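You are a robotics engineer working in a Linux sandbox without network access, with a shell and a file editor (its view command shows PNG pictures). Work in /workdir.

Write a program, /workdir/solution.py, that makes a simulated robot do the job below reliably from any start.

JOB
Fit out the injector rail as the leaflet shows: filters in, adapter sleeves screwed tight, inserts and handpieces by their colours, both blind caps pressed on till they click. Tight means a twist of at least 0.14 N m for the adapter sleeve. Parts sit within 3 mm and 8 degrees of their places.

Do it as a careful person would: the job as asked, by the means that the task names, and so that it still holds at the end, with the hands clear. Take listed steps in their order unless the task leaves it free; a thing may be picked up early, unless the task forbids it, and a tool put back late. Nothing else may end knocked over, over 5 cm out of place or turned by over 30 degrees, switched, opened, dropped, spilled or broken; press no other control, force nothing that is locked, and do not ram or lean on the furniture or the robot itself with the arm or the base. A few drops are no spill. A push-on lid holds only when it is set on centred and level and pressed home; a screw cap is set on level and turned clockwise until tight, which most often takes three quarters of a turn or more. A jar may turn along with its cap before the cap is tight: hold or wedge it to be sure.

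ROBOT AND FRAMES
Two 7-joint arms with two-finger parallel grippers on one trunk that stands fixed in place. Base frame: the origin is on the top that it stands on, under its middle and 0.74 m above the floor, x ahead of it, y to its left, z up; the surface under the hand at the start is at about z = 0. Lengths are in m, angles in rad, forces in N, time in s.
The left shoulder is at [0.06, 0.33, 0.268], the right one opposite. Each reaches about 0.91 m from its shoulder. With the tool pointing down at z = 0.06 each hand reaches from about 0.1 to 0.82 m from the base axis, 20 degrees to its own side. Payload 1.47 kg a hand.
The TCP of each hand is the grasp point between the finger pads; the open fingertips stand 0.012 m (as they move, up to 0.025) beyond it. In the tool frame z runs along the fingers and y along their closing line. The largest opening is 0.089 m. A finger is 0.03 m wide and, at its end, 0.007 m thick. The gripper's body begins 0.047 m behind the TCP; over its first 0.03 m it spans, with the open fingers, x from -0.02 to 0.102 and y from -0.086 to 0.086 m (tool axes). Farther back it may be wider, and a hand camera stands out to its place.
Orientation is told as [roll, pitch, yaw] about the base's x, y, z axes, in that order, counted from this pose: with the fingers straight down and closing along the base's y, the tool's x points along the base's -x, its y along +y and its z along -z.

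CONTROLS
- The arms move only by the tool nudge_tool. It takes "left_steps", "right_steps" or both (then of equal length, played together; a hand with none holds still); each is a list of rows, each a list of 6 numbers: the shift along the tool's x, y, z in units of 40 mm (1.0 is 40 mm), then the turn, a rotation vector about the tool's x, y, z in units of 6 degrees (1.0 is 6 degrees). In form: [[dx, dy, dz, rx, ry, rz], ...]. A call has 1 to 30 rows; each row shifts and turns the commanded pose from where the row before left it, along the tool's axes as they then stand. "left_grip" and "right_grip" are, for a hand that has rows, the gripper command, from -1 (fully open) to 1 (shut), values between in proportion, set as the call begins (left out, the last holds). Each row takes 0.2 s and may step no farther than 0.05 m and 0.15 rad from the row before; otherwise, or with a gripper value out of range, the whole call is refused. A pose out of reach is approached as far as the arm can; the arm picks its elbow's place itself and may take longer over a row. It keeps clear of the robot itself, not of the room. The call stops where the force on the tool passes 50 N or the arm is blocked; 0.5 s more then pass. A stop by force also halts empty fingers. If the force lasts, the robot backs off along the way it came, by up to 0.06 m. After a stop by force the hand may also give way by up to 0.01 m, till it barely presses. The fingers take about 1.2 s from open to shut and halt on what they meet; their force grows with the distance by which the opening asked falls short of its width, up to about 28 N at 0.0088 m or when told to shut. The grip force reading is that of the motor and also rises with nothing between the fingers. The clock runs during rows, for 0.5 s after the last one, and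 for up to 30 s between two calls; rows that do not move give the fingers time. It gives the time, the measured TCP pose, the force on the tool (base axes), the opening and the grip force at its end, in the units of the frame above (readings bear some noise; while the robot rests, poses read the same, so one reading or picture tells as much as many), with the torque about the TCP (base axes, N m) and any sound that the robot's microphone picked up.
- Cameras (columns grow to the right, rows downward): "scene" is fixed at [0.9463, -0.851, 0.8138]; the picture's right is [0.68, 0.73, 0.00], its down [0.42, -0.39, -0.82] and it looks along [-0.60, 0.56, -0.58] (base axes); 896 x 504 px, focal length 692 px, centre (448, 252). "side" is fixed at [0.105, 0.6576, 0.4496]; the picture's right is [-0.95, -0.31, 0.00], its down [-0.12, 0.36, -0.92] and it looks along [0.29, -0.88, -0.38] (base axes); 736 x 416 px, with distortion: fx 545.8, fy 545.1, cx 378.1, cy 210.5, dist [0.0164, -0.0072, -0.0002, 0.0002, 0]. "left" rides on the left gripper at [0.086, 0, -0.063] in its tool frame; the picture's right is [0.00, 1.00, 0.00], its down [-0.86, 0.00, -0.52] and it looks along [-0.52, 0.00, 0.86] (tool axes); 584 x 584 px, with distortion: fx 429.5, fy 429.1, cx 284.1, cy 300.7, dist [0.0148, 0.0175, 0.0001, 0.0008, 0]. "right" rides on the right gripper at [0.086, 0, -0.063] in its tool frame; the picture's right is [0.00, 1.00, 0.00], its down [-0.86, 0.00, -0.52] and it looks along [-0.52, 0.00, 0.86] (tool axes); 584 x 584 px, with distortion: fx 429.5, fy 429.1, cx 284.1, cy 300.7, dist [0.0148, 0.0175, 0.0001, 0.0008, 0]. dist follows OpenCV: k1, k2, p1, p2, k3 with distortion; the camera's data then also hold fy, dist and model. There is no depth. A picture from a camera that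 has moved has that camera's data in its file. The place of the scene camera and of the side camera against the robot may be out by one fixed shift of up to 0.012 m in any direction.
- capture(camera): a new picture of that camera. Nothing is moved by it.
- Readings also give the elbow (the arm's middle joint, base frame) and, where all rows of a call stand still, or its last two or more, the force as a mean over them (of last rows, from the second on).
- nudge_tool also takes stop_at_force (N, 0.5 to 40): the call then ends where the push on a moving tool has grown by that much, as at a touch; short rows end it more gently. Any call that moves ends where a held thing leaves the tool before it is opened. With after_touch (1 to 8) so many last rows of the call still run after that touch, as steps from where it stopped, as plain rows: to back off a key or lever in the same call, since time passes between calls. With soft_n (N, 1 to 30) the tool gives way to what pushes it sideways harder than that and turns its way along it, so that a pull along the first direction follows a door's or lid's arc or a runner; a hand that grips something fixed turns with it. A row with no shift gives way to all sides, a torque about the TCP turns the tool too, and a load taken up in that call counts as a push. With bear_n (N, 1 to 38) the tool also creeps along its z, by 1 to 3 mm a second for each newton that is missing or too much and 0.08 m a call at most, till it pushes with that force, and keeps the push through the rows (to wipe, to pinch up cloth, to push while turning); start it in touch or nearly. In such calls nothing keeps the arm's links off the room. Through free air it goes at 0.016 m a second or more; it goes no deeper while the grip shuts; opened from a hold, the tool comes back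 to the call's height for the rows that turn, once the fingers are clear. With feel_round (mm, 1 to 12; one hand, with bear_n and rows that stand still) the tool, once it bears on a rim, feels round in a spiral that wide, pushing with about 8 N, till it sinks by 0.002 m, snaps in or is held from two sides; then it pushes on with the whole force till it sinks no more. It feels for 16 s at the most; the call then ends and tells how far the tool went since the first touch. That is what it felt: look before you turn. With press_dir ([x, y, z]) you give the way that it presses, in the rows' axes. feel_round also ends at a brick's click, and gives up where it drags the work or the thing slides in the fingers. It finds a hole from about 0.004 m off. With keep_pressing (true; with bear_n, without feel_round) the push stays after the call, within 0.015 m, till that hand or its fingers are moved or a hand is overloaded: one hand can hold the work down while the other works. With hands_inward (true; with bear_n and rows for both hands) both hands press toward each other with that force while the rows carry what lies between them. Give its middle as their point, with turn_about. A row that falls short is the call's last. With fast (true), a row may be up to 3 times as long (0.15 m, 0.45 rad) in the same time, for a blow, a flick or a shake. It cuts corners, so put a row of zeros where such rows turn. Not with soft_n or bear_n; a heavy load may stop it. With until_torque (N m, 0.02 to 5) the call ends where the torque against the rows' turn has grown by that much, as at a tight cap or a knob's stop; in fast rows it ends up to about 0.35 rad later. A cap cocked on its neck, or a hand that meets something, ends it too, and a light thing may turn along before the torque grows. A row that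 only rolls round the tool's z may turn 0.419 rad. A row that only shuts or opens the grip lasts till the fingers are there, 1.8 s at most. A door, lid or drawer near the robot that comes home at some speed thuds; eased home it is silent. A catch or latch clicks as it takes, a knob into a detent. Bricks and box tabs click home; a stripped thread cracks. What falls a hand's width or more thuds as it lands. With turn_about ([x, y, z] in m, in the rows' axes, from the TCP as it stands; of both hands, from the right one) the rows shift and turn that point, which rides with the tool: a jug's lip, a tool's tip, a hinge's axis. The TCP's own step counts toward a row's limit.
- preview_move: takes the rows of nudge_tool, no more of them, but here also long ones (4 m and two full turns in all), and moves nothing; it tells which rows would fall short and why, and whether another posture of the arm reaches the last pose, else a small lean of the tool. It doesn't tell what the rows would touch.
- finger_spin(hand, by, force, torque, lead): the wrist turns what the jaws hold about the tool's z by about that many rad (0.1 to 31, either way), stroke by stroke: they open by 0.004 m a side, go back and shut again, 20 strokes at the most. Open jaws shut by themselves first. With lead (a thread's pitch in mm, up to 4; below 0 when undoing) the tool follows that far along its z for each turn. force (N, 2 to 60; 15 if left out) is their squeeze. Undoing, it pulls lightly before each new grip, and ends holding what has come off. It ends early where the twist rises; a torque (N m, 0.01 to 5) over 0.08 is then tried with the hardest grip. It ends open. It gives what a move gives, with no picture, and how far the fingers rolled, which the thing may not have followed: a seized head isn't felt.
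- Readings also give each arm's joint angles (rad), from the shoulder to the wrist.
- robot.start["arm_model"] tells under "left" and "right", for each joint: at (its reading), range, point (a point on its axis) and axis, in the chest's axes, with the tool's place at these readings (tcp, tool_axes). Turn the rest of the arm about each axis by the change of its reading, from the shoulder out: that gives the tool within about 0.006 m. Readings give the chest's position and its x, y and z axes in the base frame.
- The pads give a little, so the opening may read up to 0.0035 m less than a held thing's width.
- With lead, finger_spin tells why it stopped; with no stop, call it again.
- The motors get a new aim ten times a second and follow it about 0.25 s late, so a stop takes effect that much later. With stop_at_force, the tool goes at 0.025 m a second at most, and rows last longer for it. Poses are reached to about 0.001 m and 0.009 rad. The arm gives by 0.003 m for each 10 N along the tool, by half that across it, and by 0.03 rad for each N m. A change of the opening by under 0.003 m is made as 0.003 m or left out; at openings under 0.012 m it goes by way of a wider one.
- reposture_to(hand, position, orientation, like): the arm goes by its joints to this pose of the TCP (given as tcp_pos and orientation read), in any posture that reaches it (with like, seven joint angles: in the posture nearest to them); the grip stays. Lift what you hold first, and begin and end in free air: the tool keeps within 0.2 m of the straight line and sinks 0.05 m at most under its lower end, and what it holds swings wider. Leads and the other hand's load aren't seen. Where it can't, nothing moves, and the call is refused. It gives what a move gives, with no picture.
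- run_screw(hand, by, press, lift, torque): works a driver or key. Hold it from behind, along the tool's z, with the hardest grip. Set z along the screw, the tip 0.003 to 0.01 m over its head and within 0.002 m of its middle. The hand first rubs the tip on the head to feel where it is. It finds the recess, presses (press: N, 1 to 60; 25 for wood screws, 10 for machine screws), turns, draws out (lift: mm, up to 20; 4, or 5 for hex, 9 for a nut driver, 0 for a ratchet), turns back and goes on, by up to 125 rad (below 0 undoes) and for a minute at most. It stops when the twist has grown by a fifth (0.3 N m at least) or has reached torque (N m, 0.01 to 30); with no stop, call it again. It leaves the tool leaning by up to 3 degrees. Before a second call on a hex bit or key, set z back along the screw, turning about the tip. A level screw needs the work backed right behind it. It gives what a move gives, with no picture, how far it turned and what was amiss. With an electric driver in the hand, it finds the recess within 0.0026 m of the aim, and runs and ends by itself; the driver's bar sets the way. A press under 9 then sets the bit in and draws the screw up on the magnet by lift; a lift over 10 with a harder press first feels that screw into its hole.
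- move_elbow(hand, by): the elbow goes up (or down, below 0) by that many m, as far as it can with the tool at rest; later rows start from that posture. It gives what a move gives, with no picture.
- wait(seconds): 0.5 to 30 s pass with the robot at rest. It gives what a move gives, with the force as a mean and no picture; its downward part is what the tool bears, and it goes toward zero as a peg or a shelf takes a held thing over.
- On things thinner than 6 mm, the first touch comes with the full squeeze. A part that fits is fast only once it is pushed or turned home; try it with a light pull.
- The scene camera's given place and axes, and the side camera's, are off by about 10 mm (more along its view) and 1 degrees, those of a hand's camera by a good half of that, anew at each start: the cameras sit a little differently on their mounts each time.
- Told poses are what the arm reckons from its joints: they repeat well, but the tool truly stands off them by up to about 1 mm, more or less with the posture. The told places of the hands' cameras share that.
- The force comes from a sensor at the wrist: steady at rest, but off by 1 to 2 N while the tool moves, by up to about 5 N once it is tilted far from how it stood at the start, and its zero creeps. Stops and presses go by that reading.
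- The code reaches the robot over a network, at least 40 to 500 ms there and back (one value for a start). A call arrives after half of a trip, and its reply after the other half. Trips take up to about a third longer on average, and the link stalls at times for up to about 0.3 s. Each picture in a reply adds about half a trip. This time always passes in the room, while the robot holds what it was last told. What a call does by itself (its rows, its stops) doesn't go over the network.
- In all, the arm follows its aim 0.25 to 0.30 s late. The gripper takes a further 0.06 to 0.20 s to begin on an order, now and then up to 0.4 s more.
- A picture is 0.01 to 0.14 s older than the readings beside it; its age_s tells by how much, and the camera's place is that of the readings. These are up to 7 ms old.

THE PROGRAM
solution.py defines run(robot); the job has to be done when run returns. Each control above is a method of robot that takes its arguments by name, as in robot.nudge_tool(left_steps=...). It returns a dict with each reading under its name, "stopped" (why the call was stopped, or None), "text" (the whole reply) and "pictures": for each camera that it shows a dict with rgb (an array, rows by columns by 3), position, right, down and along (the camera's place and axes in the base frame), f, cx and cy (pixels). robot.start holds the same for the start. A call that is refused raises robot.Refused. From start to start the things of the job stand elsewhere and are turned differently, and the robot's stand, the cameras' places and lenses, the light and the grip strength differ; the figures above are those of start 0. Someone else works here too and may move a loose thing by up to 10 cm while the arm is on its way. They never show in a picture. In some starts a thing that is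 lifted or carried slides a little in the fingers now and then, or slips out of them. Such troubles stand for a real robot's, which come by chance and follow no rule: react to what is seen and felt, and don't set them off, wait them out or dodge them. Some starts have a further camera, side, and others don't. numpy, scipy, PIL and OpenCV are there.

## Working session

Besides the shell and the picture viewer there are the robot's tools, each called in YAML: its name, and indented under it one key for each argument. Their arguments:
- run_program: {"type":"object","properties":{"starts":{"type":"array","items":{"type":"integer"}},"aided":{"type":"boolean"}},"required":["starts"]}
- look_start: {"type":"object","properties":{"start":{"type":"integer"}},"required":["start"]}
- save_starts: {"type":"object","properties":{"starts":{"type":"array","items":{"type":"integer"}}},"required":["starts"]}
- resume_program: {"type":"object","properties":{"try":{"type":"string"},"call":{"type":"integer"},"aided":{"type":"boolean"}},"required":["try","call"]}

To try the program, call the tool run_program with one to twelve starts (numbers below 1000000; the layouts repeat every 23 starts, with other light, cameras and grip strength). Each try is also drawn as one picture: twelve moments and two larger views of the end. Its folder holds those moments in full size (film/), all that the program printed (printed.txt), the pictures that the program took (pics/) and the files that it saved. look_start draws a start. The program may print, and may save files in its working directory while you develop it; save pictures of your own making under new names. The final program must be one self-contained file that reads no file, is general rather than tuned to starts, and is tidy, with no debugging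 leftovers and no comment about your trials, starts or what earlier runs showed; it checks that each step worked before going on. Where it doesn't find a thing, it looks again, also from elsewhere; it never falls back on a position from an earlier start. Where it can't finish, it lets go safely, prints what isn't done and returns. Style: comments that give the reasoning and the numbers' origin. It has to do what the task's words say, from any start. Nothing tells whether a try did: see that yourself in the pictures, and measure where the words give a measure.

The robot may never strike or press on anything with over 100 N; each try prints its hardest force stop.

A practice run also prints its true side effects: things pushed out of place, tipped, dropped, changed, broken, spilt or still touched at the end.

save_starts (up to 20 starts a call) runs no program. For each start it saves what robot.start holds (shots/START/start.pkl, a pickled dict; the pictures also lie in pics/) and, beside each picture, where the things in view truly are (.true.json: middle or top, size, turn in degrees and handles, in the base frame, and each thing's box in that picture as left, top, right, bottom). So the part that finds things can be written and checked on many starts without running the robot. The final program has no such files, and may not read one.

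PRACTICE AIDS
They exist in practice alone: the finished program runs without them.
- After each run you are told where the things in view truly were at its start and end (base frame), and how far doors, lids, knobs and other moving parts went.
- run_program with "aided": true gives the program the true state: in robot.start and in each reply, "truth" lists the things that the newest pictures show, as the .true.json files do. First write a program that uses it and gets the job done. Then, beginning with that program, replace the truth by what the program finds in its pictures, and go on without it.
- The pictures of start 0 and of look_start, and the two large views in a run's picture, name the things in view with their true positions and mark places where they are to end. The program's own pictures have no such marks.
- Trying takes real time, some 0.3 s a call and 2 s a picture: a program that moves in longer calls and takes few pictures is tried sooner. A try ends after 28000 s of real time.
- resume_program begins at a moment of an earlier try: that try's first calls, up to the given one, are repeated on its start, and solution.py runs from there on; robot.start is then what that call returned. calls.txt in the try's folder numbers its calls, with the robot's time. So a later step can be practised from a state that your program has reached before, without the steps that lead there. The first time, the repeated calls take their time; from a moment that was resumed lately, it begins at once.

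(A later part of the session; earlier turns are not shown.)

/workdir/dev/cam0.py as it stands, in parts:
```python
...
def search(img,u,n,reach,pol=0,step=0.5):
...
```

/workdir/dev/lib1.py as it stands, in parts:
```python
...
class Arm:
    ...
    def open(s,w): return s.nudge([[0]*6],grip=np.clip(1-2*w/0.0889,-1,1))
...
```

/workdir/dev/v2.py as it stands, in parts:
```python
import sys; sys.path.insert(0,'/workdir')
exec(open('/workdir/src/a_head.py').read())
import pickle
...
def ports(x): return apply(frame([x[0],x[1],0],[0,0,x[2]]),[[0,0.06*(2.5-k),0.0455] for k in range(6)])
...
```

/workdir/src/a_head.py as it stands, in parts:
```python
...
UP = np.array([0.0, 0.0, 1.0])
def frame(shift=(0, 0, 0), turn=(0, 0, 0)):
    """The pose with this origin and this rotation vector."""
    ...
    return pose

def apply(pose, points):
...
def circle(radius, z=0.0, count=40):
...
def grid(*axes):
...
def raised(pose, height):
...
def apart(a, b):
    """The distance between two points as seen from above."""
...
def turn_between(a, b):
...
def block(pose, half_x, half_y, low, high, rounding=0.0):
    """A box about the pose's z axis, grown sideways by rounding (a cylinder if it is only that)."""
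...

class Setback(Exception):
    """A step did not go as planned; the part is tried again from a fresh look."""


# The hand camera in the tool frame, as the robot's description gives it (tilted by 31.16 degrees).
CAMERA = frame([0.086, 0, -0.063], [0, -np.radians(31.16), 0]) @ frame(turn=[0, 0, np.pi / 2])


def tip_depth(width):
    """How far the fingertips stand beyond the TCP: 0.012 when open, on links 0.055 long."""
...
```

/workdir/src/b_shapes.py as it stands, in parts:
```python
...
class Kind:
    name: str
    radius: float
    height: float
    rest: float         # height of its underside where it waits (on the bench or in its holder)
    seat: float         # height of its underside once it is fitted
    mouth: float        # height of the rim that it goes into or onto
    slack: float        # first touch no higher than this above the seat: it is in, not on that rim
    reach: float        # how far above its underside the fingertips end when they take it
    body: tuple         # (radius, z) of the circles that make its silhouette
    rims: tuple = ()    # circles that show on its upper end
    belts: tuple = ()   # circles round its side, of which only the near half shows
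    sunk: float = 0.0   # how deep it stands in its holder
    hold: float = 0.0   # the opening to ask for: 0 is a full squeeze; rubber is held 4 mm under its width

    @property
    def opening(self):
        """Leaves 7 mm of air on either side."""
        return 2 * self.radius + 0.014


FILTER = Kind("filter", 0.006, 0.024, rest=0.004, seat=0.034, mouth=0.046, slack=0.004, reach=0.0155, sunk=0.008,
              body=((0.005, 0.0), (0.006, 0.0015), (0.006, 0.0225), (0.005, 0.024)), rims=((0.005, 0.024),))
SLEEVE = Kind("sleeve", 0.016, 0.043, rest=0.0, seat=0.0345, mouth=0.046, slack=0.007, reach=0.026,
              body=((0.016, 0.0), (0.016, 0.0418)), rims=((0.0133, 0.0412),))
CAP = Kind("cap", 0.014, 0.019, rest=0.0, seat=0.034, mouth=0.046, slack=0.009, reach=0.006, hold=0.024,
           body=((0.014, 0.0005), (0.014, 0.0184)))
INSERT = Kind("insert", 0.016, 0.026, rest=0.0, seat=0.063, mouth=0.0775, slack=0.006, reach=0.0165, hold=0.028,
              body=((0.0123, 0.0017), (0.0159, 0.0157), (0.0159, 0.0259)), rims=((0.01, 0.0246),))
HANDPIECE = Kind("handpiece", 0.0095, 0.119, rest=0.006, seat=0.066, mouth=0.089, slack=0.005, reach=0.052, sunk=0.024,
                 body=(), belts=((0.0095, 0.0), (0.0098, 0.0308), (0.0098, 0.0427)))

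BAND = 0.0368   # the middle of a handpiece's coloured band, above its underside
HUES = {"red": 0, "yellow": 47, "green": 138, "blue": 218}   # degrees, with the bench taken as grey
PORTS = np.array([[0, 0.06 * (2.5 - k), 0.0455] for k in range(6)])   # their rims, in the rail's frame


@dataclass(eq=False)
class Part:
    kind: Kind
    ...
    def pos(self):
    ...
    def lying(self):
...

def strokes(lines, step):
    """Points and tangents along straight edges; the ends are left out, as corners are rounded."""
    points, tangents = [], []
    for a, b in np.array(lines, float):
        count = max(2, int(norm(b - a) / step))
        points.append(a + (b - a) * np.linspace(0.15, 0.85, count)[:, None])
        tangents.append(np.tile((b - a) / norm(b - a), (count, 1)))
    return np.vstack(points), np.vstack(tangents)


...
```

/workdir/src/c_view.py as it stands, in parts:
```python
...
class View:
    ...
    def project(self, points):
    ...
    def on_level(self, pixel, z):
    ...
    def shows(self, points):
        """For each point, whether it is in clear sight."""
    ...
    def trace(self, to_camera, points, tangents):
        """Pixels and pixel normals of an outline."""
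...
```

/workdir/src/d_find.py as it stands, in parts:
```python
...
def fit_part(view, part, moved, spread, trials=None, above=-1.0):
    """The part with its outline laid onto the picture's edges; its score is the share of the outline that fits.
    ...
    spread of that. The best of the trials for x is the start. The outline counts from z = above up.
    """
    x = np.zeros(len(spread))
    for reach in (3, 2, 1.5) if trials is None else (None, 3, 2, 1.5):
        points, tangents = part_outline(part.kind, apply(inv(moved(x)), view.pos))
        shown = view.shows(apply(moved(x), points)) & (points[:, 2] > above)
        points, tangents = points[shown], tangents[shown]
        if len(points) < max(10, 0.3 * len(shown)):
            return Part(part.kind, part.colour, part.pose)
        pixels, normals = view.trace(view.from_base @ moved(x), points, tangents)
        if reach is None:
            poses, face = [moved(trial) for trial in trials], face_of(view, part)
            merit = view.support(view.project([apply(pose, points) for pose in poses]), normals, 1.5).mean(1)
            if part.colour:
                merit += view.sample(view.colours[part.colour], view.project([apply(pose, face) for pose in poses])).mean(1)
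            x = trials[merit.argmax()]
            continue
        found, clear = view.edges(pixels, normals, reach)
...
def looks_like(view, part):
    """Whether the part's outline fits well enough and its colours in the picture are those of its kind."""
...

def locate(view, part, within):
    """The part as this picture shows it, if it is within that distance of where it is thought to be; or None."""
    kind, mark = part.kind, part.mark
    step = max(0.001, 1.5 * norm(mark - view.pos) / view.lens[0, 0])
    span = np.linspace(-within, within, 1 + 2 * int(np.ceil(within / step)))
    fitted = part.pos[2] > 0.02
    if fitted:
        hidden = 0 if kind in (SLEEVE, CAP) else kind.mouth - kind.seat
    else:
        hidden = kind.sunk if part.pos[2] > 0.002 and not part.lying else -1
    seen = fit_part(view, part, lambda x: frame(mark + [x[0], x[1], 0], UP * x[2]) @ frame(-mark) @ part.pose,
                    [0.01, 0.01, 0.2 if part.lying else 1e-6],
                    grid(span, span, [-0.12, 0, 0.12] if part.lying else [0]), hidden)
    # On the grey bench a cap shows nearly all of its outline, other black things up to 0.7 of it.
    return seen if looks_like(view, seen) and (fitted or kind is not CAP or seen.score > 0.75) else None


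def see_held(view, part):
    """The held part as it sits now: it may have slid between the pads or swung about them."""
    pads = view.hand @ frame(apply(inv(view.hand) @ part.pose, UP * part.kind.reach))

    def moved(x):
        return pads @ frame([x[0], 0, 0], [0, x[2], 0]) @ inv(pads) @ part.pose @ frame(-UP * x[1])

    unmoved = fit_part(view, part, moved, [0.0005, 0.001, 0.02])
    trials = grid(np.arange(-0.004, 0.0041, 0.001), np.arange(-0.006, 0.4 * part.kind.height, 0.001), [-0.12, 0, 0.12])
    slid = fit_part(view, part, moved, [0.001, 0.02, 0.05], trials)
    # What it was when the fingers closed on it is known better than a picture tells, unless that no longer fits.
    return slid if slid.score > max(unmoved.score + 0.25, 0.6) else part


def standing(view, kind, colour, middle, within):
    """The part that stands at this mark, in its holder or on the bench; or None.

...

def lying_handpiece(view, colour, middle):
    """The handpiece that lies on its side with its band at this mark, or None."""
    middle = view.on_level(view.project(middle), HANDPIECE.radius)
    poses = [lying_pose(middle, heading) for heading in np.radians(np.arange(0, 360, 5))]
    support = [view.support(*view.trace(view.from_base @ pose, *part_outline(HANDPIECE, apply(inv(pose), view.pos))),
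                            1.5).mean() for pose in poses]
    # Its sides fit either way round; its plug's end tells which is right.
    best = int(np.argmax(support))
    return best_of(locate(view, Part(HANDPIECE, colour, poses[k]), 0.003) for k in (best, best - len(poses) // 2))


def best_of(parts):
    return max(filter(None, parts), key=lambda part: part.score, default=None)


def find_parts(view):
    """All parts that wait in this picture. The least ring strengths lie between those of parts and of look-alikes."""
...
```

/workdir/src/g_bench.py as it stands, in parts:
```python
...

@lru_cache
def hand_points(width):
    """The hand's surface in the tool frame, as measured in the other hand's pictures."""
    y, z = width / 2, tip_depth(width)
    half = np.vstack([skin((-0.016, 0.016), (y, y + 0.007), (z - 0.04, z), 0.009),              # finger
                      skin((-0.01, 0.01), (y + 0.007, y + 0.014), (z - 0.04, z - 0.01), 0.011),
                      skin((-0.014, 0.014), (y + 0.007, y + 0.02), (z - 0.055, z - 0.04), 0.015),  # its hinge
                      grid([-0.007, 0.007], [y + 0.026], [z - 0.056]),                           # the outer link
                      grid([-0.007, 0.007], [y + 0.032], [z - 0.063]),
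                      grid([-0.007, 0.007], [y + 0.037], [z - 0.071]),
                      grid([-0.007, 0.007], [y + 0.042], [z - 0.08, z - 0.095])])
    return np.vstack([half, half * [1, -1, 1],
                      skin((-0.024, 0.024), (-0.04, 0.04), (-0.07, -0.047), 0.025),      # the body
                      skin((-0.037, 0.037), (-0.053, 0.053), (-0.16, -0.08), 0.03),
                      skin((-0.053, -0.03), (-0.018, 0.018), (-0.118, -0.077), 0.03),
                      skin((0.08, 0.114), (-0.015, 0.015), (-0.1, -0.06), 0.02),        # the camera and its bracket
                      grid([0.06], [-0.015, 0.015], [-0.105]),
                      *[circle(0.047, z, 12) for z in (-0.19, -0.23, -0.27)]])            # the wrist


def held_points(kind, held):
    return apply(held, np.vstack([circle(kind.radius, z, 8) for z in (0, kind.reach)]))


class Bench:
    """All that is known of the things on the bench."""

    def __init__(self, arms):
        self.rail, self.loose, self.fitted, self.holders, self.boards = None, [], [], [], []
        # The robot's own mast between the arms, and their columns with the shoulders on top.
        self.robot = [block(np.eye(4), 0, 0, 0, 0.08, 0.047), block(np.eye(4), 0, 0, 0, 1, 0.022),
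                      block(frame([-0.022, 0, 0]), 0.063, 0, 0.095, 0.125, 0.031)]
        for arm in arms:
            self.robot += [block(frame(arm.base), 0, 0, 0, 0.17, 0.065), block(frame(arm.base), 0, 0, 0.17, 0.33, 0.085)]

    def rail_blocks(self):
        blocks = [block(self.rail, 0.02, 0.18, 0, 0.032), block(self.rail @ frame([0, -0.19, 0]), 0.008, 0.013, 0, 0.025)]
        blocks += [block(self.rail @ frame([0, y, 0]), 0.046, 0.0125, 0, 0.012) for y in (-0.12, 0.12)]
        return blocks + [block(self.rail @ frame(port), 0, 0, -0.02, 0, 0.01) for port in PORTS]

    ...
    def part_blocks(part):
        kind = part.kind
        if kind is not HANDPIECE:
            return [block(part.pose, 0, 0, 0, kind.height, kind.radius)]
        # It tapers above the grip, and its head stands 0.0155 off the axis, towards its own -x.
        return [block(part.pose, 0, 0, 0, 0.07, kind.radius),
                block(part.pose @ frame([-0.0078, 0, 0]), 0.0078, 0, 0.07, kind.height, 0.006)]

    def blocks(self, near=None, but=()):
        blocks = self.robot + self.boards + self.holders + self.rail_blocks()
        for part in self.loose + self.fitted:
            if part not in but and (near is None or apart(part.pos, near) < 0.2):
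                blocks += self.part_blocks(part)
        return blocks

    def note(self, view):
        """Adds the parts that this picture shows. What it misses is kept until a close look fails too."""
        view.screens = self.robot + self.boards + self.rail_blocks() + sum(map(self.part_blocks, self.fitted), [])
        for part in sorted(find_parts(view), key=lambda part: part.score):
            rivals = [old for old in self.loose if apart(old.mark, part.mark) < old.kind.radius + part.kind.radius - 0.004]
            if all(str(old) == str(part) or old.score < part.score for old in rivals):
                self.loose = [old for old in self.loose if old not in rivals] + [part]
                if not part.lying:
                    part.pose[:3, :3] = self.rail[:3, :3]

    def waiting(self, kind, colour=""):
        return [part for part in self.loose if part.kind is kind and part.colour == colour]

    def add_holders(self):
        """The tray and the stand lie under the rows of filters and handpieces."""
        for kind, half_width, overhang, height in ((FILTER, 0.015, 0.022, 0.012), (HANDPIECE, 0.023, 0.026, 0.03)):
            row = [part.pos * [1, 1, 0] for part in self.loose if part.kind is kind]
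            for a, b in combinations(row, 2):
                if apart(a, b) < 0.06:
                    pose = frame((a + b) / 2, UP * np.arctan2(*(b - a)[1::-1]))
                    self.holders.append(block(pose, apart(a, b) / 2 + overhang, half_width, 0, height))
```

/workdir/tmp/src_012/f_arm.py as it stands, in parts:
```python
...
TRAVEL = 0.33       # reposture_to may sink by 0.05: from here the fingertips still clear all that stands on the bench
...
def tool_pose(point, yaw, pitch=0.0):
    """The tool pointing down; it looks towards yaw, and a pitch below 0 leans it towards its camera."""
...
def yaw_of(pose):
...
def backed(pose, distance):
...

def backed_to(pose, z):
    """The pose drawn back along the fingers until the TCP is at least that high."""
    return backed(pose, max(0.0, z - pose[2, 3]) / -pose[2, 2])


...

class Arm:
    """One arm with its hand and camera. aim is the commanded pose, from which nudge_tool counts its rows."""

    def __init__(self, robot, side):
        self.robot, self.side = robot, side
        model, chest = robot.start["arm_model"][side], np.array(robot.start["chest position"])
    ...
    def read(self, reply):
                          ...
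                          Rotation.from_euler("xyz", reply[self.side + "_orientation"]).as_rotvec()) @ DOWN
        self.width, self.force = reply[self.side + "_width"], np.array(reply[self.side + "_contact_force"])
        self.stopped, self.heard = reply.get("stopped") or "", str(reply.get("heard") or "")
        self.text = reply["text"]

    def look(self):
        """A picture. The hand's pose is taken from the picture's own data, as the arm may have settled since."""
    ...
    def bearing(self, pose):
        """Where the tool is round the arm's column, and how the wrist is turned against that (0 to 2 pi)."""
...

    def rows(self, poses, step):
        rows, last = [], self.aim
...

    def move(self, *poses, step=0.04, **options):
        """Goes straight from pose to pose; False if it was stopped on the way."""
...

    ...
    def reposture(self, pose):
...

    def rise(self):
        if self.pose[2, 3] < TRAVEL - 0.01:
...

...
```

```bash
cd /workdir; grep -h "pick/open_to" runs/012_start*/out.txt | python3 -c "
import sys,re,collections
D=collections.defaultdict(list)
for l in sys.stdin:
    g=re.search(r\"_grip': ([-\d.]+)\",l)[1]; m=re.search(r' w ([\d.]+) ([\d.]+)',l); D[g].append((float(m[1]),float(m[2])))
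for g,v in sorted(D.items()):
    c=collections.Counter((round(w*1e3,1)) for w,f in v); print(g,sorted(c.items())[:14],'force',min(f for w,f in v),max(f for w,f in v))
"; grep -h "press_home" runs/012_start10[13]/out.txt | grep -- '->' | cut -c1-120 | head -12; grep -h "screw" runs/012_start101/out.txt | head -8 | cut -c1-260
```

```text
-0.03 [(44.8, 1), (45.1, 1), (45.2, 4), (45.5, 6), (45.6, 13), (45.9, 2), (46.0, 5), (46.1, 16), (46.3, 1), (46.4, 5), (47.2, 10), (47.3, 2), (47.5, 1), (47.6, 3)] force 0.0 0.2
0.06 [(41.6, 3), (41.7, 2), (41.9, 5), (42.0, 2), (42.4, 2), (42.5, 2)] force 0.0 0.1
0.26 [(32.3, 4), (32.4, 2), (32.5, 1), (32.7, 1), (32.8, 12), (33.1, 3), (33.2, 4), (33.3, 2), (33.5, 1), (33.6, 3)] force 0.0 0.2
0.37 [(27.2, 2), (27.3, 1), (27.7, 2), (27.9, 1), (28.1, 2), (28.3, 2), (28.4, 6), (28.5, 1), (28.7, 5), (28.8, 8), (29.2, 2)] force 1.2 3.7
0.42 [(25.6, 8), (25.7, 2), (25.9, 5), (26.0, 12), (26.1, 3), (26.3, 1), (26.5, 1)] force 0.0 0.2
0.46 [(25.2, 4), (25.6, 6), (26.0, 3), (26.1, 2), (26.4, 1)] force 3.6 5.9
1.0 [(11.9, 8), (12.0, 16), (12.1, 8), (17.2, 7), (17.3, 4), (17.5, 2), (17.6, 15), (17.7, 3), (30.7, 2), (30.8, 3), (31.0, 1), (31.1, 1), (31.2, 2), (31.3, 4)] force 20.2 28.6
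     press_home ( right cap 0 38) -> (0.0017 snap) 0.0s
     press_home ( right cap 5 38) -> (0.0014 snap) 0.0s
     press_home ( right insert 1 15) -> (-0.0001 ) 0.0s
     press_home ( right insert 2 15) -> (-0.0002 ) 0.0s
     press_home ( right insert 3 15) -> (-0.0002 ) 0.0s
     press_home ( right insert 4 15) -> (-0.0006 ) 0.0s
     press_home ( left cap 0 38) -> (0.0015 snap) 0.0s
     press_home ( left cap 5 38) -> (0.0014 snap) 0.0s
     press_home ( right insert 1 15) -> (-0.0006 ) 0.0s
     press_home ( right insert 2 15) -> (-0.0002 ) 0.0s
     press_home ( right insert 3 15) -> (-0.0002 ) 0.0s
     press_home ( right insert 4 15) -> (-0.0003 ) 0.0s
129 266s l fit/screw/open_to {'left_grip': -0.03} [ 0.2651 -0.0498  0.0885] w 0.0464 0.1 F [ 0.1 -0.1  0.1] q7 -1.9  
130 267s l screw/go  [ 0.2645 -0.0515  0.0895] w 0.0464 0.1 F [ 0.  -0.1  0.1] q7 -1.9  
131 268s l fit/screw/open_to {'left_grip': 1.0} [ 0.2643 -0.0502  0.0895] w 0.0307 23.0 F [-0.6  3.2  1.8] q7 -1.9  
132 271s l fit/screw/press {'bear_n': 6} [ 0.2643 -0.0502  0.0895] w 0.0307 22.8 F [-2.2  4.4  6. ] q7 -1.9  
133 323s l work/fit/screw {'by': 13.0, 'force': 15, 'torque': 0.22, 'lead': 1.5} [ 0.2654 -0.0501  0.0864] w 0.0472 0.0 F [ 0.1  0.1 -0.1] q7 -2.3   fingers rolled=13.003 strokes=5
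134 360s l work/fit/screw {'by': 13.0, 'force': 15, 'torque': 0.22, 'lead': 1.5} [ 0.2649 -0.0506  0.0864] w 0.0472 0.0 F [ 0.1  0.  -0.1] q7 -0.8 the twist at the wrist rose to the torque asked for  fingers rolled=5.55 strokes=4
     screw ( left 1) -> None 0.1s
151 390s l fit/screw/open_to {'left_grip': -0.03} [ 0.2648 -0.1105  0.0883] w 0.0464 0.1 F [ 0.2 -0.1 -0.1] q7 2.3  
```

```bash
cd /workdir && grep -n -B3 -A1 "SETBACK\|REFUSED" runs/012_start105/out.txt | sed -E 's/ +/ /g; s/r\[[^]]*\]//g' | cut -c1-260 | grep -v locate | head -24; grep -h "REFUSED\|fell short\|did not get" runs/012_start114/out.txt runs/012_start10[1-47]/out.txt | sed -E 's/ +/ /g' | cut -c1-260 | head
```

```text
261-161 510s l fit/pick/bring/reposture [0.3335 0.2157 0.3297] w 0.0452 0.0 F [ 0.4 -0.3 -0.1] q7 -0.5 
262-162 look l pose-aim [ 0. -0.2 0.1] [-3. 4. 2.]
264: pick SETBACK it is not where it was
265-163 513s l work/fit/open_to {'left_grip': -0.03} [0.3337 0.2153 0.3298] w 0.0452 0.0 F [ 0.3 -0.1 0.1] q7 -0.5 
--
267-164 516s l fit/pick/bring/reposture [0.1541 0.0845 0.3302] w 0.0452 0.0 F [0.5 0. 0.1] q7 0.1 
268-165 look l pose-aim [-0.1 -0.2 0.3] [-2. 3. -5.]
270: pick SETBACK it is not where it was
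271-166 519s l work/fit/open_to {'left_grip': -0.03} [0.1544 0.0849 0.3302] w 0.0452 0.2 F [0.2 0. 0.1] q7 0.1 
--
425-265 864s l fit/pick/open_to {'left_grip': -0.03} [ 0.2279 -0.3001 0.3301] w 0.0455 0.0 F [ 0.8 -0.2 0.2] q7 -2.4 
426-266 865s l pick/go [ 0.2379 -0.3089 0.287 ] w 0.0455 0.0 F [ 1.1 -0.4 0. ] q7 -2.4 
427: pick SETBACK the left arm did not get through: it fell short
428-267 866s l work/fit/open_to {'left_grip': -0.03} [ 0.2382 -0.3084 0.2869] w 0.0455 0.1 F [ 0.9 -0.1 0.2] q7 -2.4 
429- plan ( (<red insert [ 0.3049 -0.3638 0. ] 0.99>) 1 ((left [ 0.2993 -0.3595 0.0425]))) -> (left <red insert [ 0.3049 -0.3638 0. ] 0.99> [ 0.3 -0.358 0.0425] 2.2689) 1.3s
430-268 869s l pick/bring/rise [ 0.2272 -0.2996 0.3297] w 0.0455 0.1 F [ 0.8 -0.2 0. ] q7 -2.4 
431:269 reposture_to fit/pick/bring/reposture REFUSED it found no way there; nothing moved
432: pick SETBACK the left arm can't get there: it found no way there; nothing moved
433-270 871s l work/fit/open_to {'left_grip': -0.03} [ 0.2273 -0.2998 0.3299] w 0.0455 0.0 F [ 0.8 -0.2 0.1] q7 -2.4 
292 reposture_to fit/pick/bring/reposture REFUSED it found no way there; nothing moved
 pick SETBACK the left arm did not get through: it fell short
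 pick SETBACK the left arm did not get through: it fell short
330 reposture_to fit/pick/bring/reposture REFUSED it found no way there; nothing moved
 carry SETBACK the right arm did not get through: it fell short
363 reposture_to fit/find/look_from/bring/reposture REFUSED it found no way there; nothing moved
370 reposture_to fit/find/look_from/bring/reposture REFUSED it found no way there; nothing moved
371 reposture_to fit/find/look_from/bring/reposture REFUSED it found no way there; nothing moved
 carry SETBACK the left arm did not get through: it fell short
407 reposture_to fit/find/look_from/bring/reposture REFUSED it found no way there; nothing moved
```

```bash
cd /workdir && cp -r src tmp/src_pre015 && python3 - <<'E'
import re
def sub(f,a,b):
    s=open(f).read(); assert s.count(a)==1,(f,a,s.count(a)); open(f,'w').write(s.replace(a,b))
def between(f,a,b,new):
    s=open(f).read(); i=s.index(a); j=s.index(b,i) if b else len(s); open(f,'w').write(s[:i]+new+s[j:])

sub('src/a_head.py','''class Setback(Exception):
    """A step did not go as planned; the part is tried again from a fresh look."""
''','''class Setback(Exception):
    """A step did not go as planned; the part is tried again from a fresh look, and in another way."""


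class Upset(Setback):
    """Something has moved or slipped; the way it was tried was not to blame."""
''')

# ---- finding ----
between('src/d_find.py','def locate(','def see_held(','''def locate(view, part, within):
    """The part as this picture shows it, if it is within that distance of where it is thought to be; or None."""
    kind, mark = part.kind, part.mark
    step = max(0.001, 1.5 * norm(mark - view.pos) / view.lens[0, 0])
    span = np.linspace(-within, within, 1 + 2 * int(np.ceil(within / step)))
    if part.lying:
        return locate_lying(view, part, span)
    fitted = part.pos[2] > 0.02
    if fitted:
        hidden = 0 if kind in (SLEEVE, CAP) else kind.mouth - kind.seat
    else:
        hidden = kind.sunk if part.pos[2] > 0.002 else -1
    seen = fit_part(view, part, lambda x: frame([*x, 0]) @ part.pose, [0.01, 0.01], grid(span, span), hidden)
    # On the grey bench a cap shows nearly all of its outline, other black things up to 0.7 of it.
    return seen if looks_like(view, seen) and (fitted or kind is not CAP or seen.score > 0.75) else None


def locate_lying(view, part, span):
    """A lying handpiece is most often flat on the bench, but one end of it may rest on something."""
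    def moved(x):
        shift, turn, lift, tilt = np.r_[x[:2], 0], x[2], *np.r_[x[3:], 0, 0][:2]
        mark = view.on_level(view.project(part.mark + shift), HANDPIECE.radius + lift)
        return lying_pose(mark, part.heading + turn, tilt)

    seen = fit_part(view, part, moved, [0.01, 0.01, 0.2], grid(span, span, [-0.12, 0, 0.12]))
    if seen.score < 0.6:
        trials = grid(span[::2], span[::2], [-0.1, 0, 0.1], [0.008, 0.016, 0.024, 0.032], [-0.4, -0.2, 0, 0.2, 0.4])
        propped = fit_part(view, part, moved, [0.01, 0.01, 0.2, 0.02, 0.3], trials)
        seen = propped if propped.score > seen.score + 0.2 else seen
    return seen if looks_like(view, seen) else None


''')
between('src/d_find.py','def lying_handpiece(','def best_of(','''def lying_handpiece(view, colour, middle):
    """The handpiece that lies on its side with its band at this mark, or None."""
    middle = view.on_level(view.project(middle), HANDPIECE.radius)
    poses = [lying_pose(middle, heading) for heading in np.radians(np.arange(0, 360, 3))]
    # Streaks of light run along its steel, which reaches twice as far beyond the band one way as the other.
    streaks = strokes([[(0, y, low), (0, y, high)] for y in (-0.005, -0.002, 0.002, 0.005)
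                       for low, high in ((0, 0.031), (0.064, 0.11))], 0.003)
    support = [view.support(*view.trace(view.from_base @ pose, *streaks), 1.5).mean() for pose in poses]
    return locate(view, Part(HANDPIECE, colour, poses[np.argmax(support)]), 0.003) if max(support) > 0.25 else None


''')
between('src/b_shapes.py','    @property\n    def mark','def strokes(','''    @property
    def heading(self):
        """As seen from above: where its own x points, or its head if it is lying."""
        x, y, _ = self.pose[:3, 2 if self.lying else 0]
        return np.arctan2(y, x)

    @property
    def mark(self):
        """The point by which it is found: the middle of its top, or of a handpiece's band."""
        return apply(self.pose, UP * (BAND if self.kind is HANDPIECE else self.kind.height))

    def at(self, pose):
        return Part(self.kind, self.colour, pose)

    def __str__(self):
        return f"{self.colour} {self.kind.name}".strip()


def lying_pose(mark, heading, tilt=0.0):
    """A handpiece on its side, with its band at the mark and its head towards heading and raised by tilt."""
    return frame(mark, UP * heading) @ frame(turn=[0, np.pi / 2 - tilt, 0]) @ frame(-UP * BAND)


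''')
sub('src/d_find.py','return Part(part.kind, part.colour, part.pose)\n','return part.at(part.pose)\n')

# ---- arm ----
between('src/f_arm.py','def backed_to(','class Arm:','''def way_up(pose, z, back):
    """Two poses that lead up to that height: drawn back along the fingers by at most so much, then straight up."""
    out = backed(pose, np.clip((z - pose[2, 3]) / -pose[2, 2], 0, back))
    return [out, raised(out, max(0.0, z - out[2, 3]))]


def grip_pose(kind, point, yaw, pitch=0.0):
    """The tool's pose with the part that stands on this point between its fingertips."""
    # A leaning finger dips a corner, so it takes the short parts a little higher.
    tips = point + UP * (kind.reach + 0.008 * abs(np.tan(pitch)) * (kind.height < 0.03))
    return backed(tool_pose(tips, yaw, pitch), tip_depth(2 * kind.radius))


def lying_grip(part, along, turn, pitch, roll, opening):
    """The tool's pose astride a lying handpiece, with the fingertips' lowest corner 1.5 mm above its underside."""
    middle = apply(part.pose, UP * along)
    pose = frame(middle, part.pose[:3, 2] * roll) @ tool_pose(np.zeros(3), part.heading + turn, pitch)
    corners = apply(pose, grid([-0.016, 0.016], np.array([-1, 1]) * (opening / 2 + 0.007), [tip_depth(opening)]))
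    return backed(pose, (middle[2] - part.kind.radius + 0.0015 - corners[:, 2].min()) / -pose[2, 2])


''')
sub('src/f_arm.py','''        self.width, self.force = reply[self.side + "_width"], np.array(reply[self.side + "_contact_force"])
        self.stopped, self.heard = reply.get("stopped") or "", str(reply.get("heard") or "")
        self.text = reply["text"]
''','''        self.width, self.squeeze = reply[self.side + "_width"], reply[self.side + "_grip_force"]
        self.stopped = reply.get("stopped") or ""

    @property
    def holding(self):
        """Empty fingers either press on nothing or are shut. Rubber pushes back with 1 N or more."""
        return self.squeeze > 0.5 and self.width > 0.005
''')
between('src/f_arm.py','    def rows(self','    def move(','''    def rows(self, poses, step, turn_step=0.14):
        rows, last = [], self.aim
        for pose in poses:
            shift, turn = apply(inv(last), pose[:3, 3]), turn_between(last, pose)
            count = max(1, int(np.ceil(max(norm(shift) / step, norm(turn) / turn_step))))
            rows += [np.r_[shift @ frame(turn=turn * k / count)[:3, :3] / 0.04, turn / np.radians(6)] / count
                     for k in range(count)]
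            last = pose
        return np.array(rows).tolist()

    def can(self, poses):
        """Whether the robot itself finds all of this way within reach."""
        preview = self.robot.preview_move(**{self.side + "_steps": self.rows(poses, np.inf, np.inf)})
        return "fall short" not in preview["text"]

''')
between('src/f_arm.py','    def rise(self):',None,'''    def spin(self, by, lead):
        """Turns a sleeve on its thread; whether it came up against the torque, which is 1.5 times that asked for."""
        self.read(self.robot.finger_spin(hand=self.side, by=by, lead=lead, force=15, torque=0.22))
        self.aim = self.pose
        return "torque" in self.stopped

    def rise(self):
        if self.pose[2, 3] < TRAVEL - 0.01:
            self.move(raised(self.aim, TRAVEL - self.aim[2, 3]))

    def park(self):
        """Out of the other arm's way, high above its own end of the bench."""
        self.rise()
        self.reposture(tool_pose(self.base + [0.24, self.sign * 0.17, 0.36], np.pi))

    def arc(self, start, end, bulge):
        """Poses from one to the other on a curve round the column, with the wrist turning the way that is open."""
        (azimuth, wrist), (to_azimuth, to_wrist) = self.bearing(start), self.bearing(end)
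        radius, to_radius = apart(start[:3, 3], self.base), apart(end[:3, 3], self.base)
        swing, spin = to_azimuth - azimuth, to_azimuth + to_wrist - azimuth - wrist
        lean = turn_between(start, frame(turn=-UP * spin) @ end)
        poses = []
        for share in np.linspace(0, 1, 21)[1:]:
            angle, out = azimuth + share * swing, radius + share * (to_radius - radius) + bulge * np.sin(np.pi * share)
            pose = frame(turn=UP * share * spin) @ start @ frame(turn=share * lean)
            pose[:3, 3] = self.base + [out * np.cos(angle), out * np.sin(angle), start[2, 3]]
            poses.append(pose)
        return poses
''')

# ---- bench ----
between('src/g_bench.py','def held_points(','    def rail_blocks','''@lru_cache
def part_points(kind):
    return np.vstack([circle(kind.radius, z, 8) for z in np.linspace(0, kind.height, 2 + int(kind.height / 0.015))])


class Bench:
    """All that is known of the things on the bench."""

    def __init__(self, arms):
        self.rail, self.holders, self.boards = None, [], []
        self.ports = {}       # for each arm, where its own joints and camera put the ports
        self.loose = []
        self.fitted = []      # what sits on the rail, in the order in which it went on
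        self.clearings = []   # spots of bare bench, from which parts have been taken
        # The robot's own mast between the arms, and their columns with the shoulders on top.
        self.robot = [block(np.eye(4), 0, 0, 0, 0.08, 0.047), block(np.eye(4), 0, 0, 0, 1, 0.022),
                      block(frame([-0.022, 0, 0]), 0.063, 0, 0.095, 0.125, 0.031)]
        for arm in arms:
            self.robot += [block(frame(arm.base), 0, 0, 0, 0.17, 0.065), block(frame(arm.base), 0, 0, 0.17, 0.33, 0.085)]

    def seated(self, arm, kind, colour, port):
        """The part as it is to sit on this port."""
        return Part(kind, colour, frame([*self.ports[arm][port, :2], kind.seat], UP * yaw_of(self.rail)))

    def on_port(self, port):
        return [part for part in self.fitted if apart(part.pos, apply(self.rail, PORTS[port])) < 0.01]

    def waiting(self, kind, colour):
        return [part for part in self.loose if part.kind is kind and part.colour == colour]

    def itself(self, part):
        """All entries that stand for this part: there is only one of each coloured sort."""
        return self.waiting(part.kind, part.colour) if part.colour else [part]

''')
between('src/g_bench.py','        # It tapers above the grip','    def add_holders','''        # It tapers above the grip, and its head stands 0.0155 off the axis, towards its own -x.
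        head = (0, 0, 0.07, kind.height, 0.013) if part.lying else (0.0078, 0, 0.07, kind.height, 0.006)
        return [block(part.pose, 0, 0, 0, 0.07, kind.radius), block(part.pose @ frame([-head[0], 0, 0]), *head)]

    def blocks(self, but=()):
        parts = [part for part in self.loose + self.fitted if part not in but]
        return self.robot + self.boards + self.holders + self.rail_blocks() + sum(map(self.part_blocks, parts), [])

    def screened(self, view, but):
        """The view, told what may stand in the line of sight."""
        view.screens = [screen for screen in self.blocks(but) if not any(screen is holder for holder in self.holders)]
        return view

    def note(self, view):
        """Adds the parts that this picture shows. What it misses is kept until a close look fails too."""
        for part in sorted(find_parts(self.screened(view, self.loose)), key=lambda part: part.score):
            rivals = [old for old in self.loose if apart(old.mark, part.mark) < old.kind.radius + part.kind.radius - 0.004]
            same = [old for old in rivals if (str(old), old.lying) == (str(part), part.lying)]
            if any(apart(old.mark, part.mark) < 0.005 for old in same):
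                continue
            if all(old in same or old.score < part.score for old in rivals):
                self.loose = [old for old in self.loose if old not in rivals] + [part]
                if not part.lying:
                    part.pose[:3, :3] = self.rail[:3, :3]

''')
E
git -C /workdir status 2>/dev/null | head -1; grep -n "def clearance" -A16 src/a_head.py | head -3
```

```text
65:def clearance(points, blocks):
66-    """For each set of points (the last axis but one), its least distance from the blocks; 0 or less inside.
67-
```

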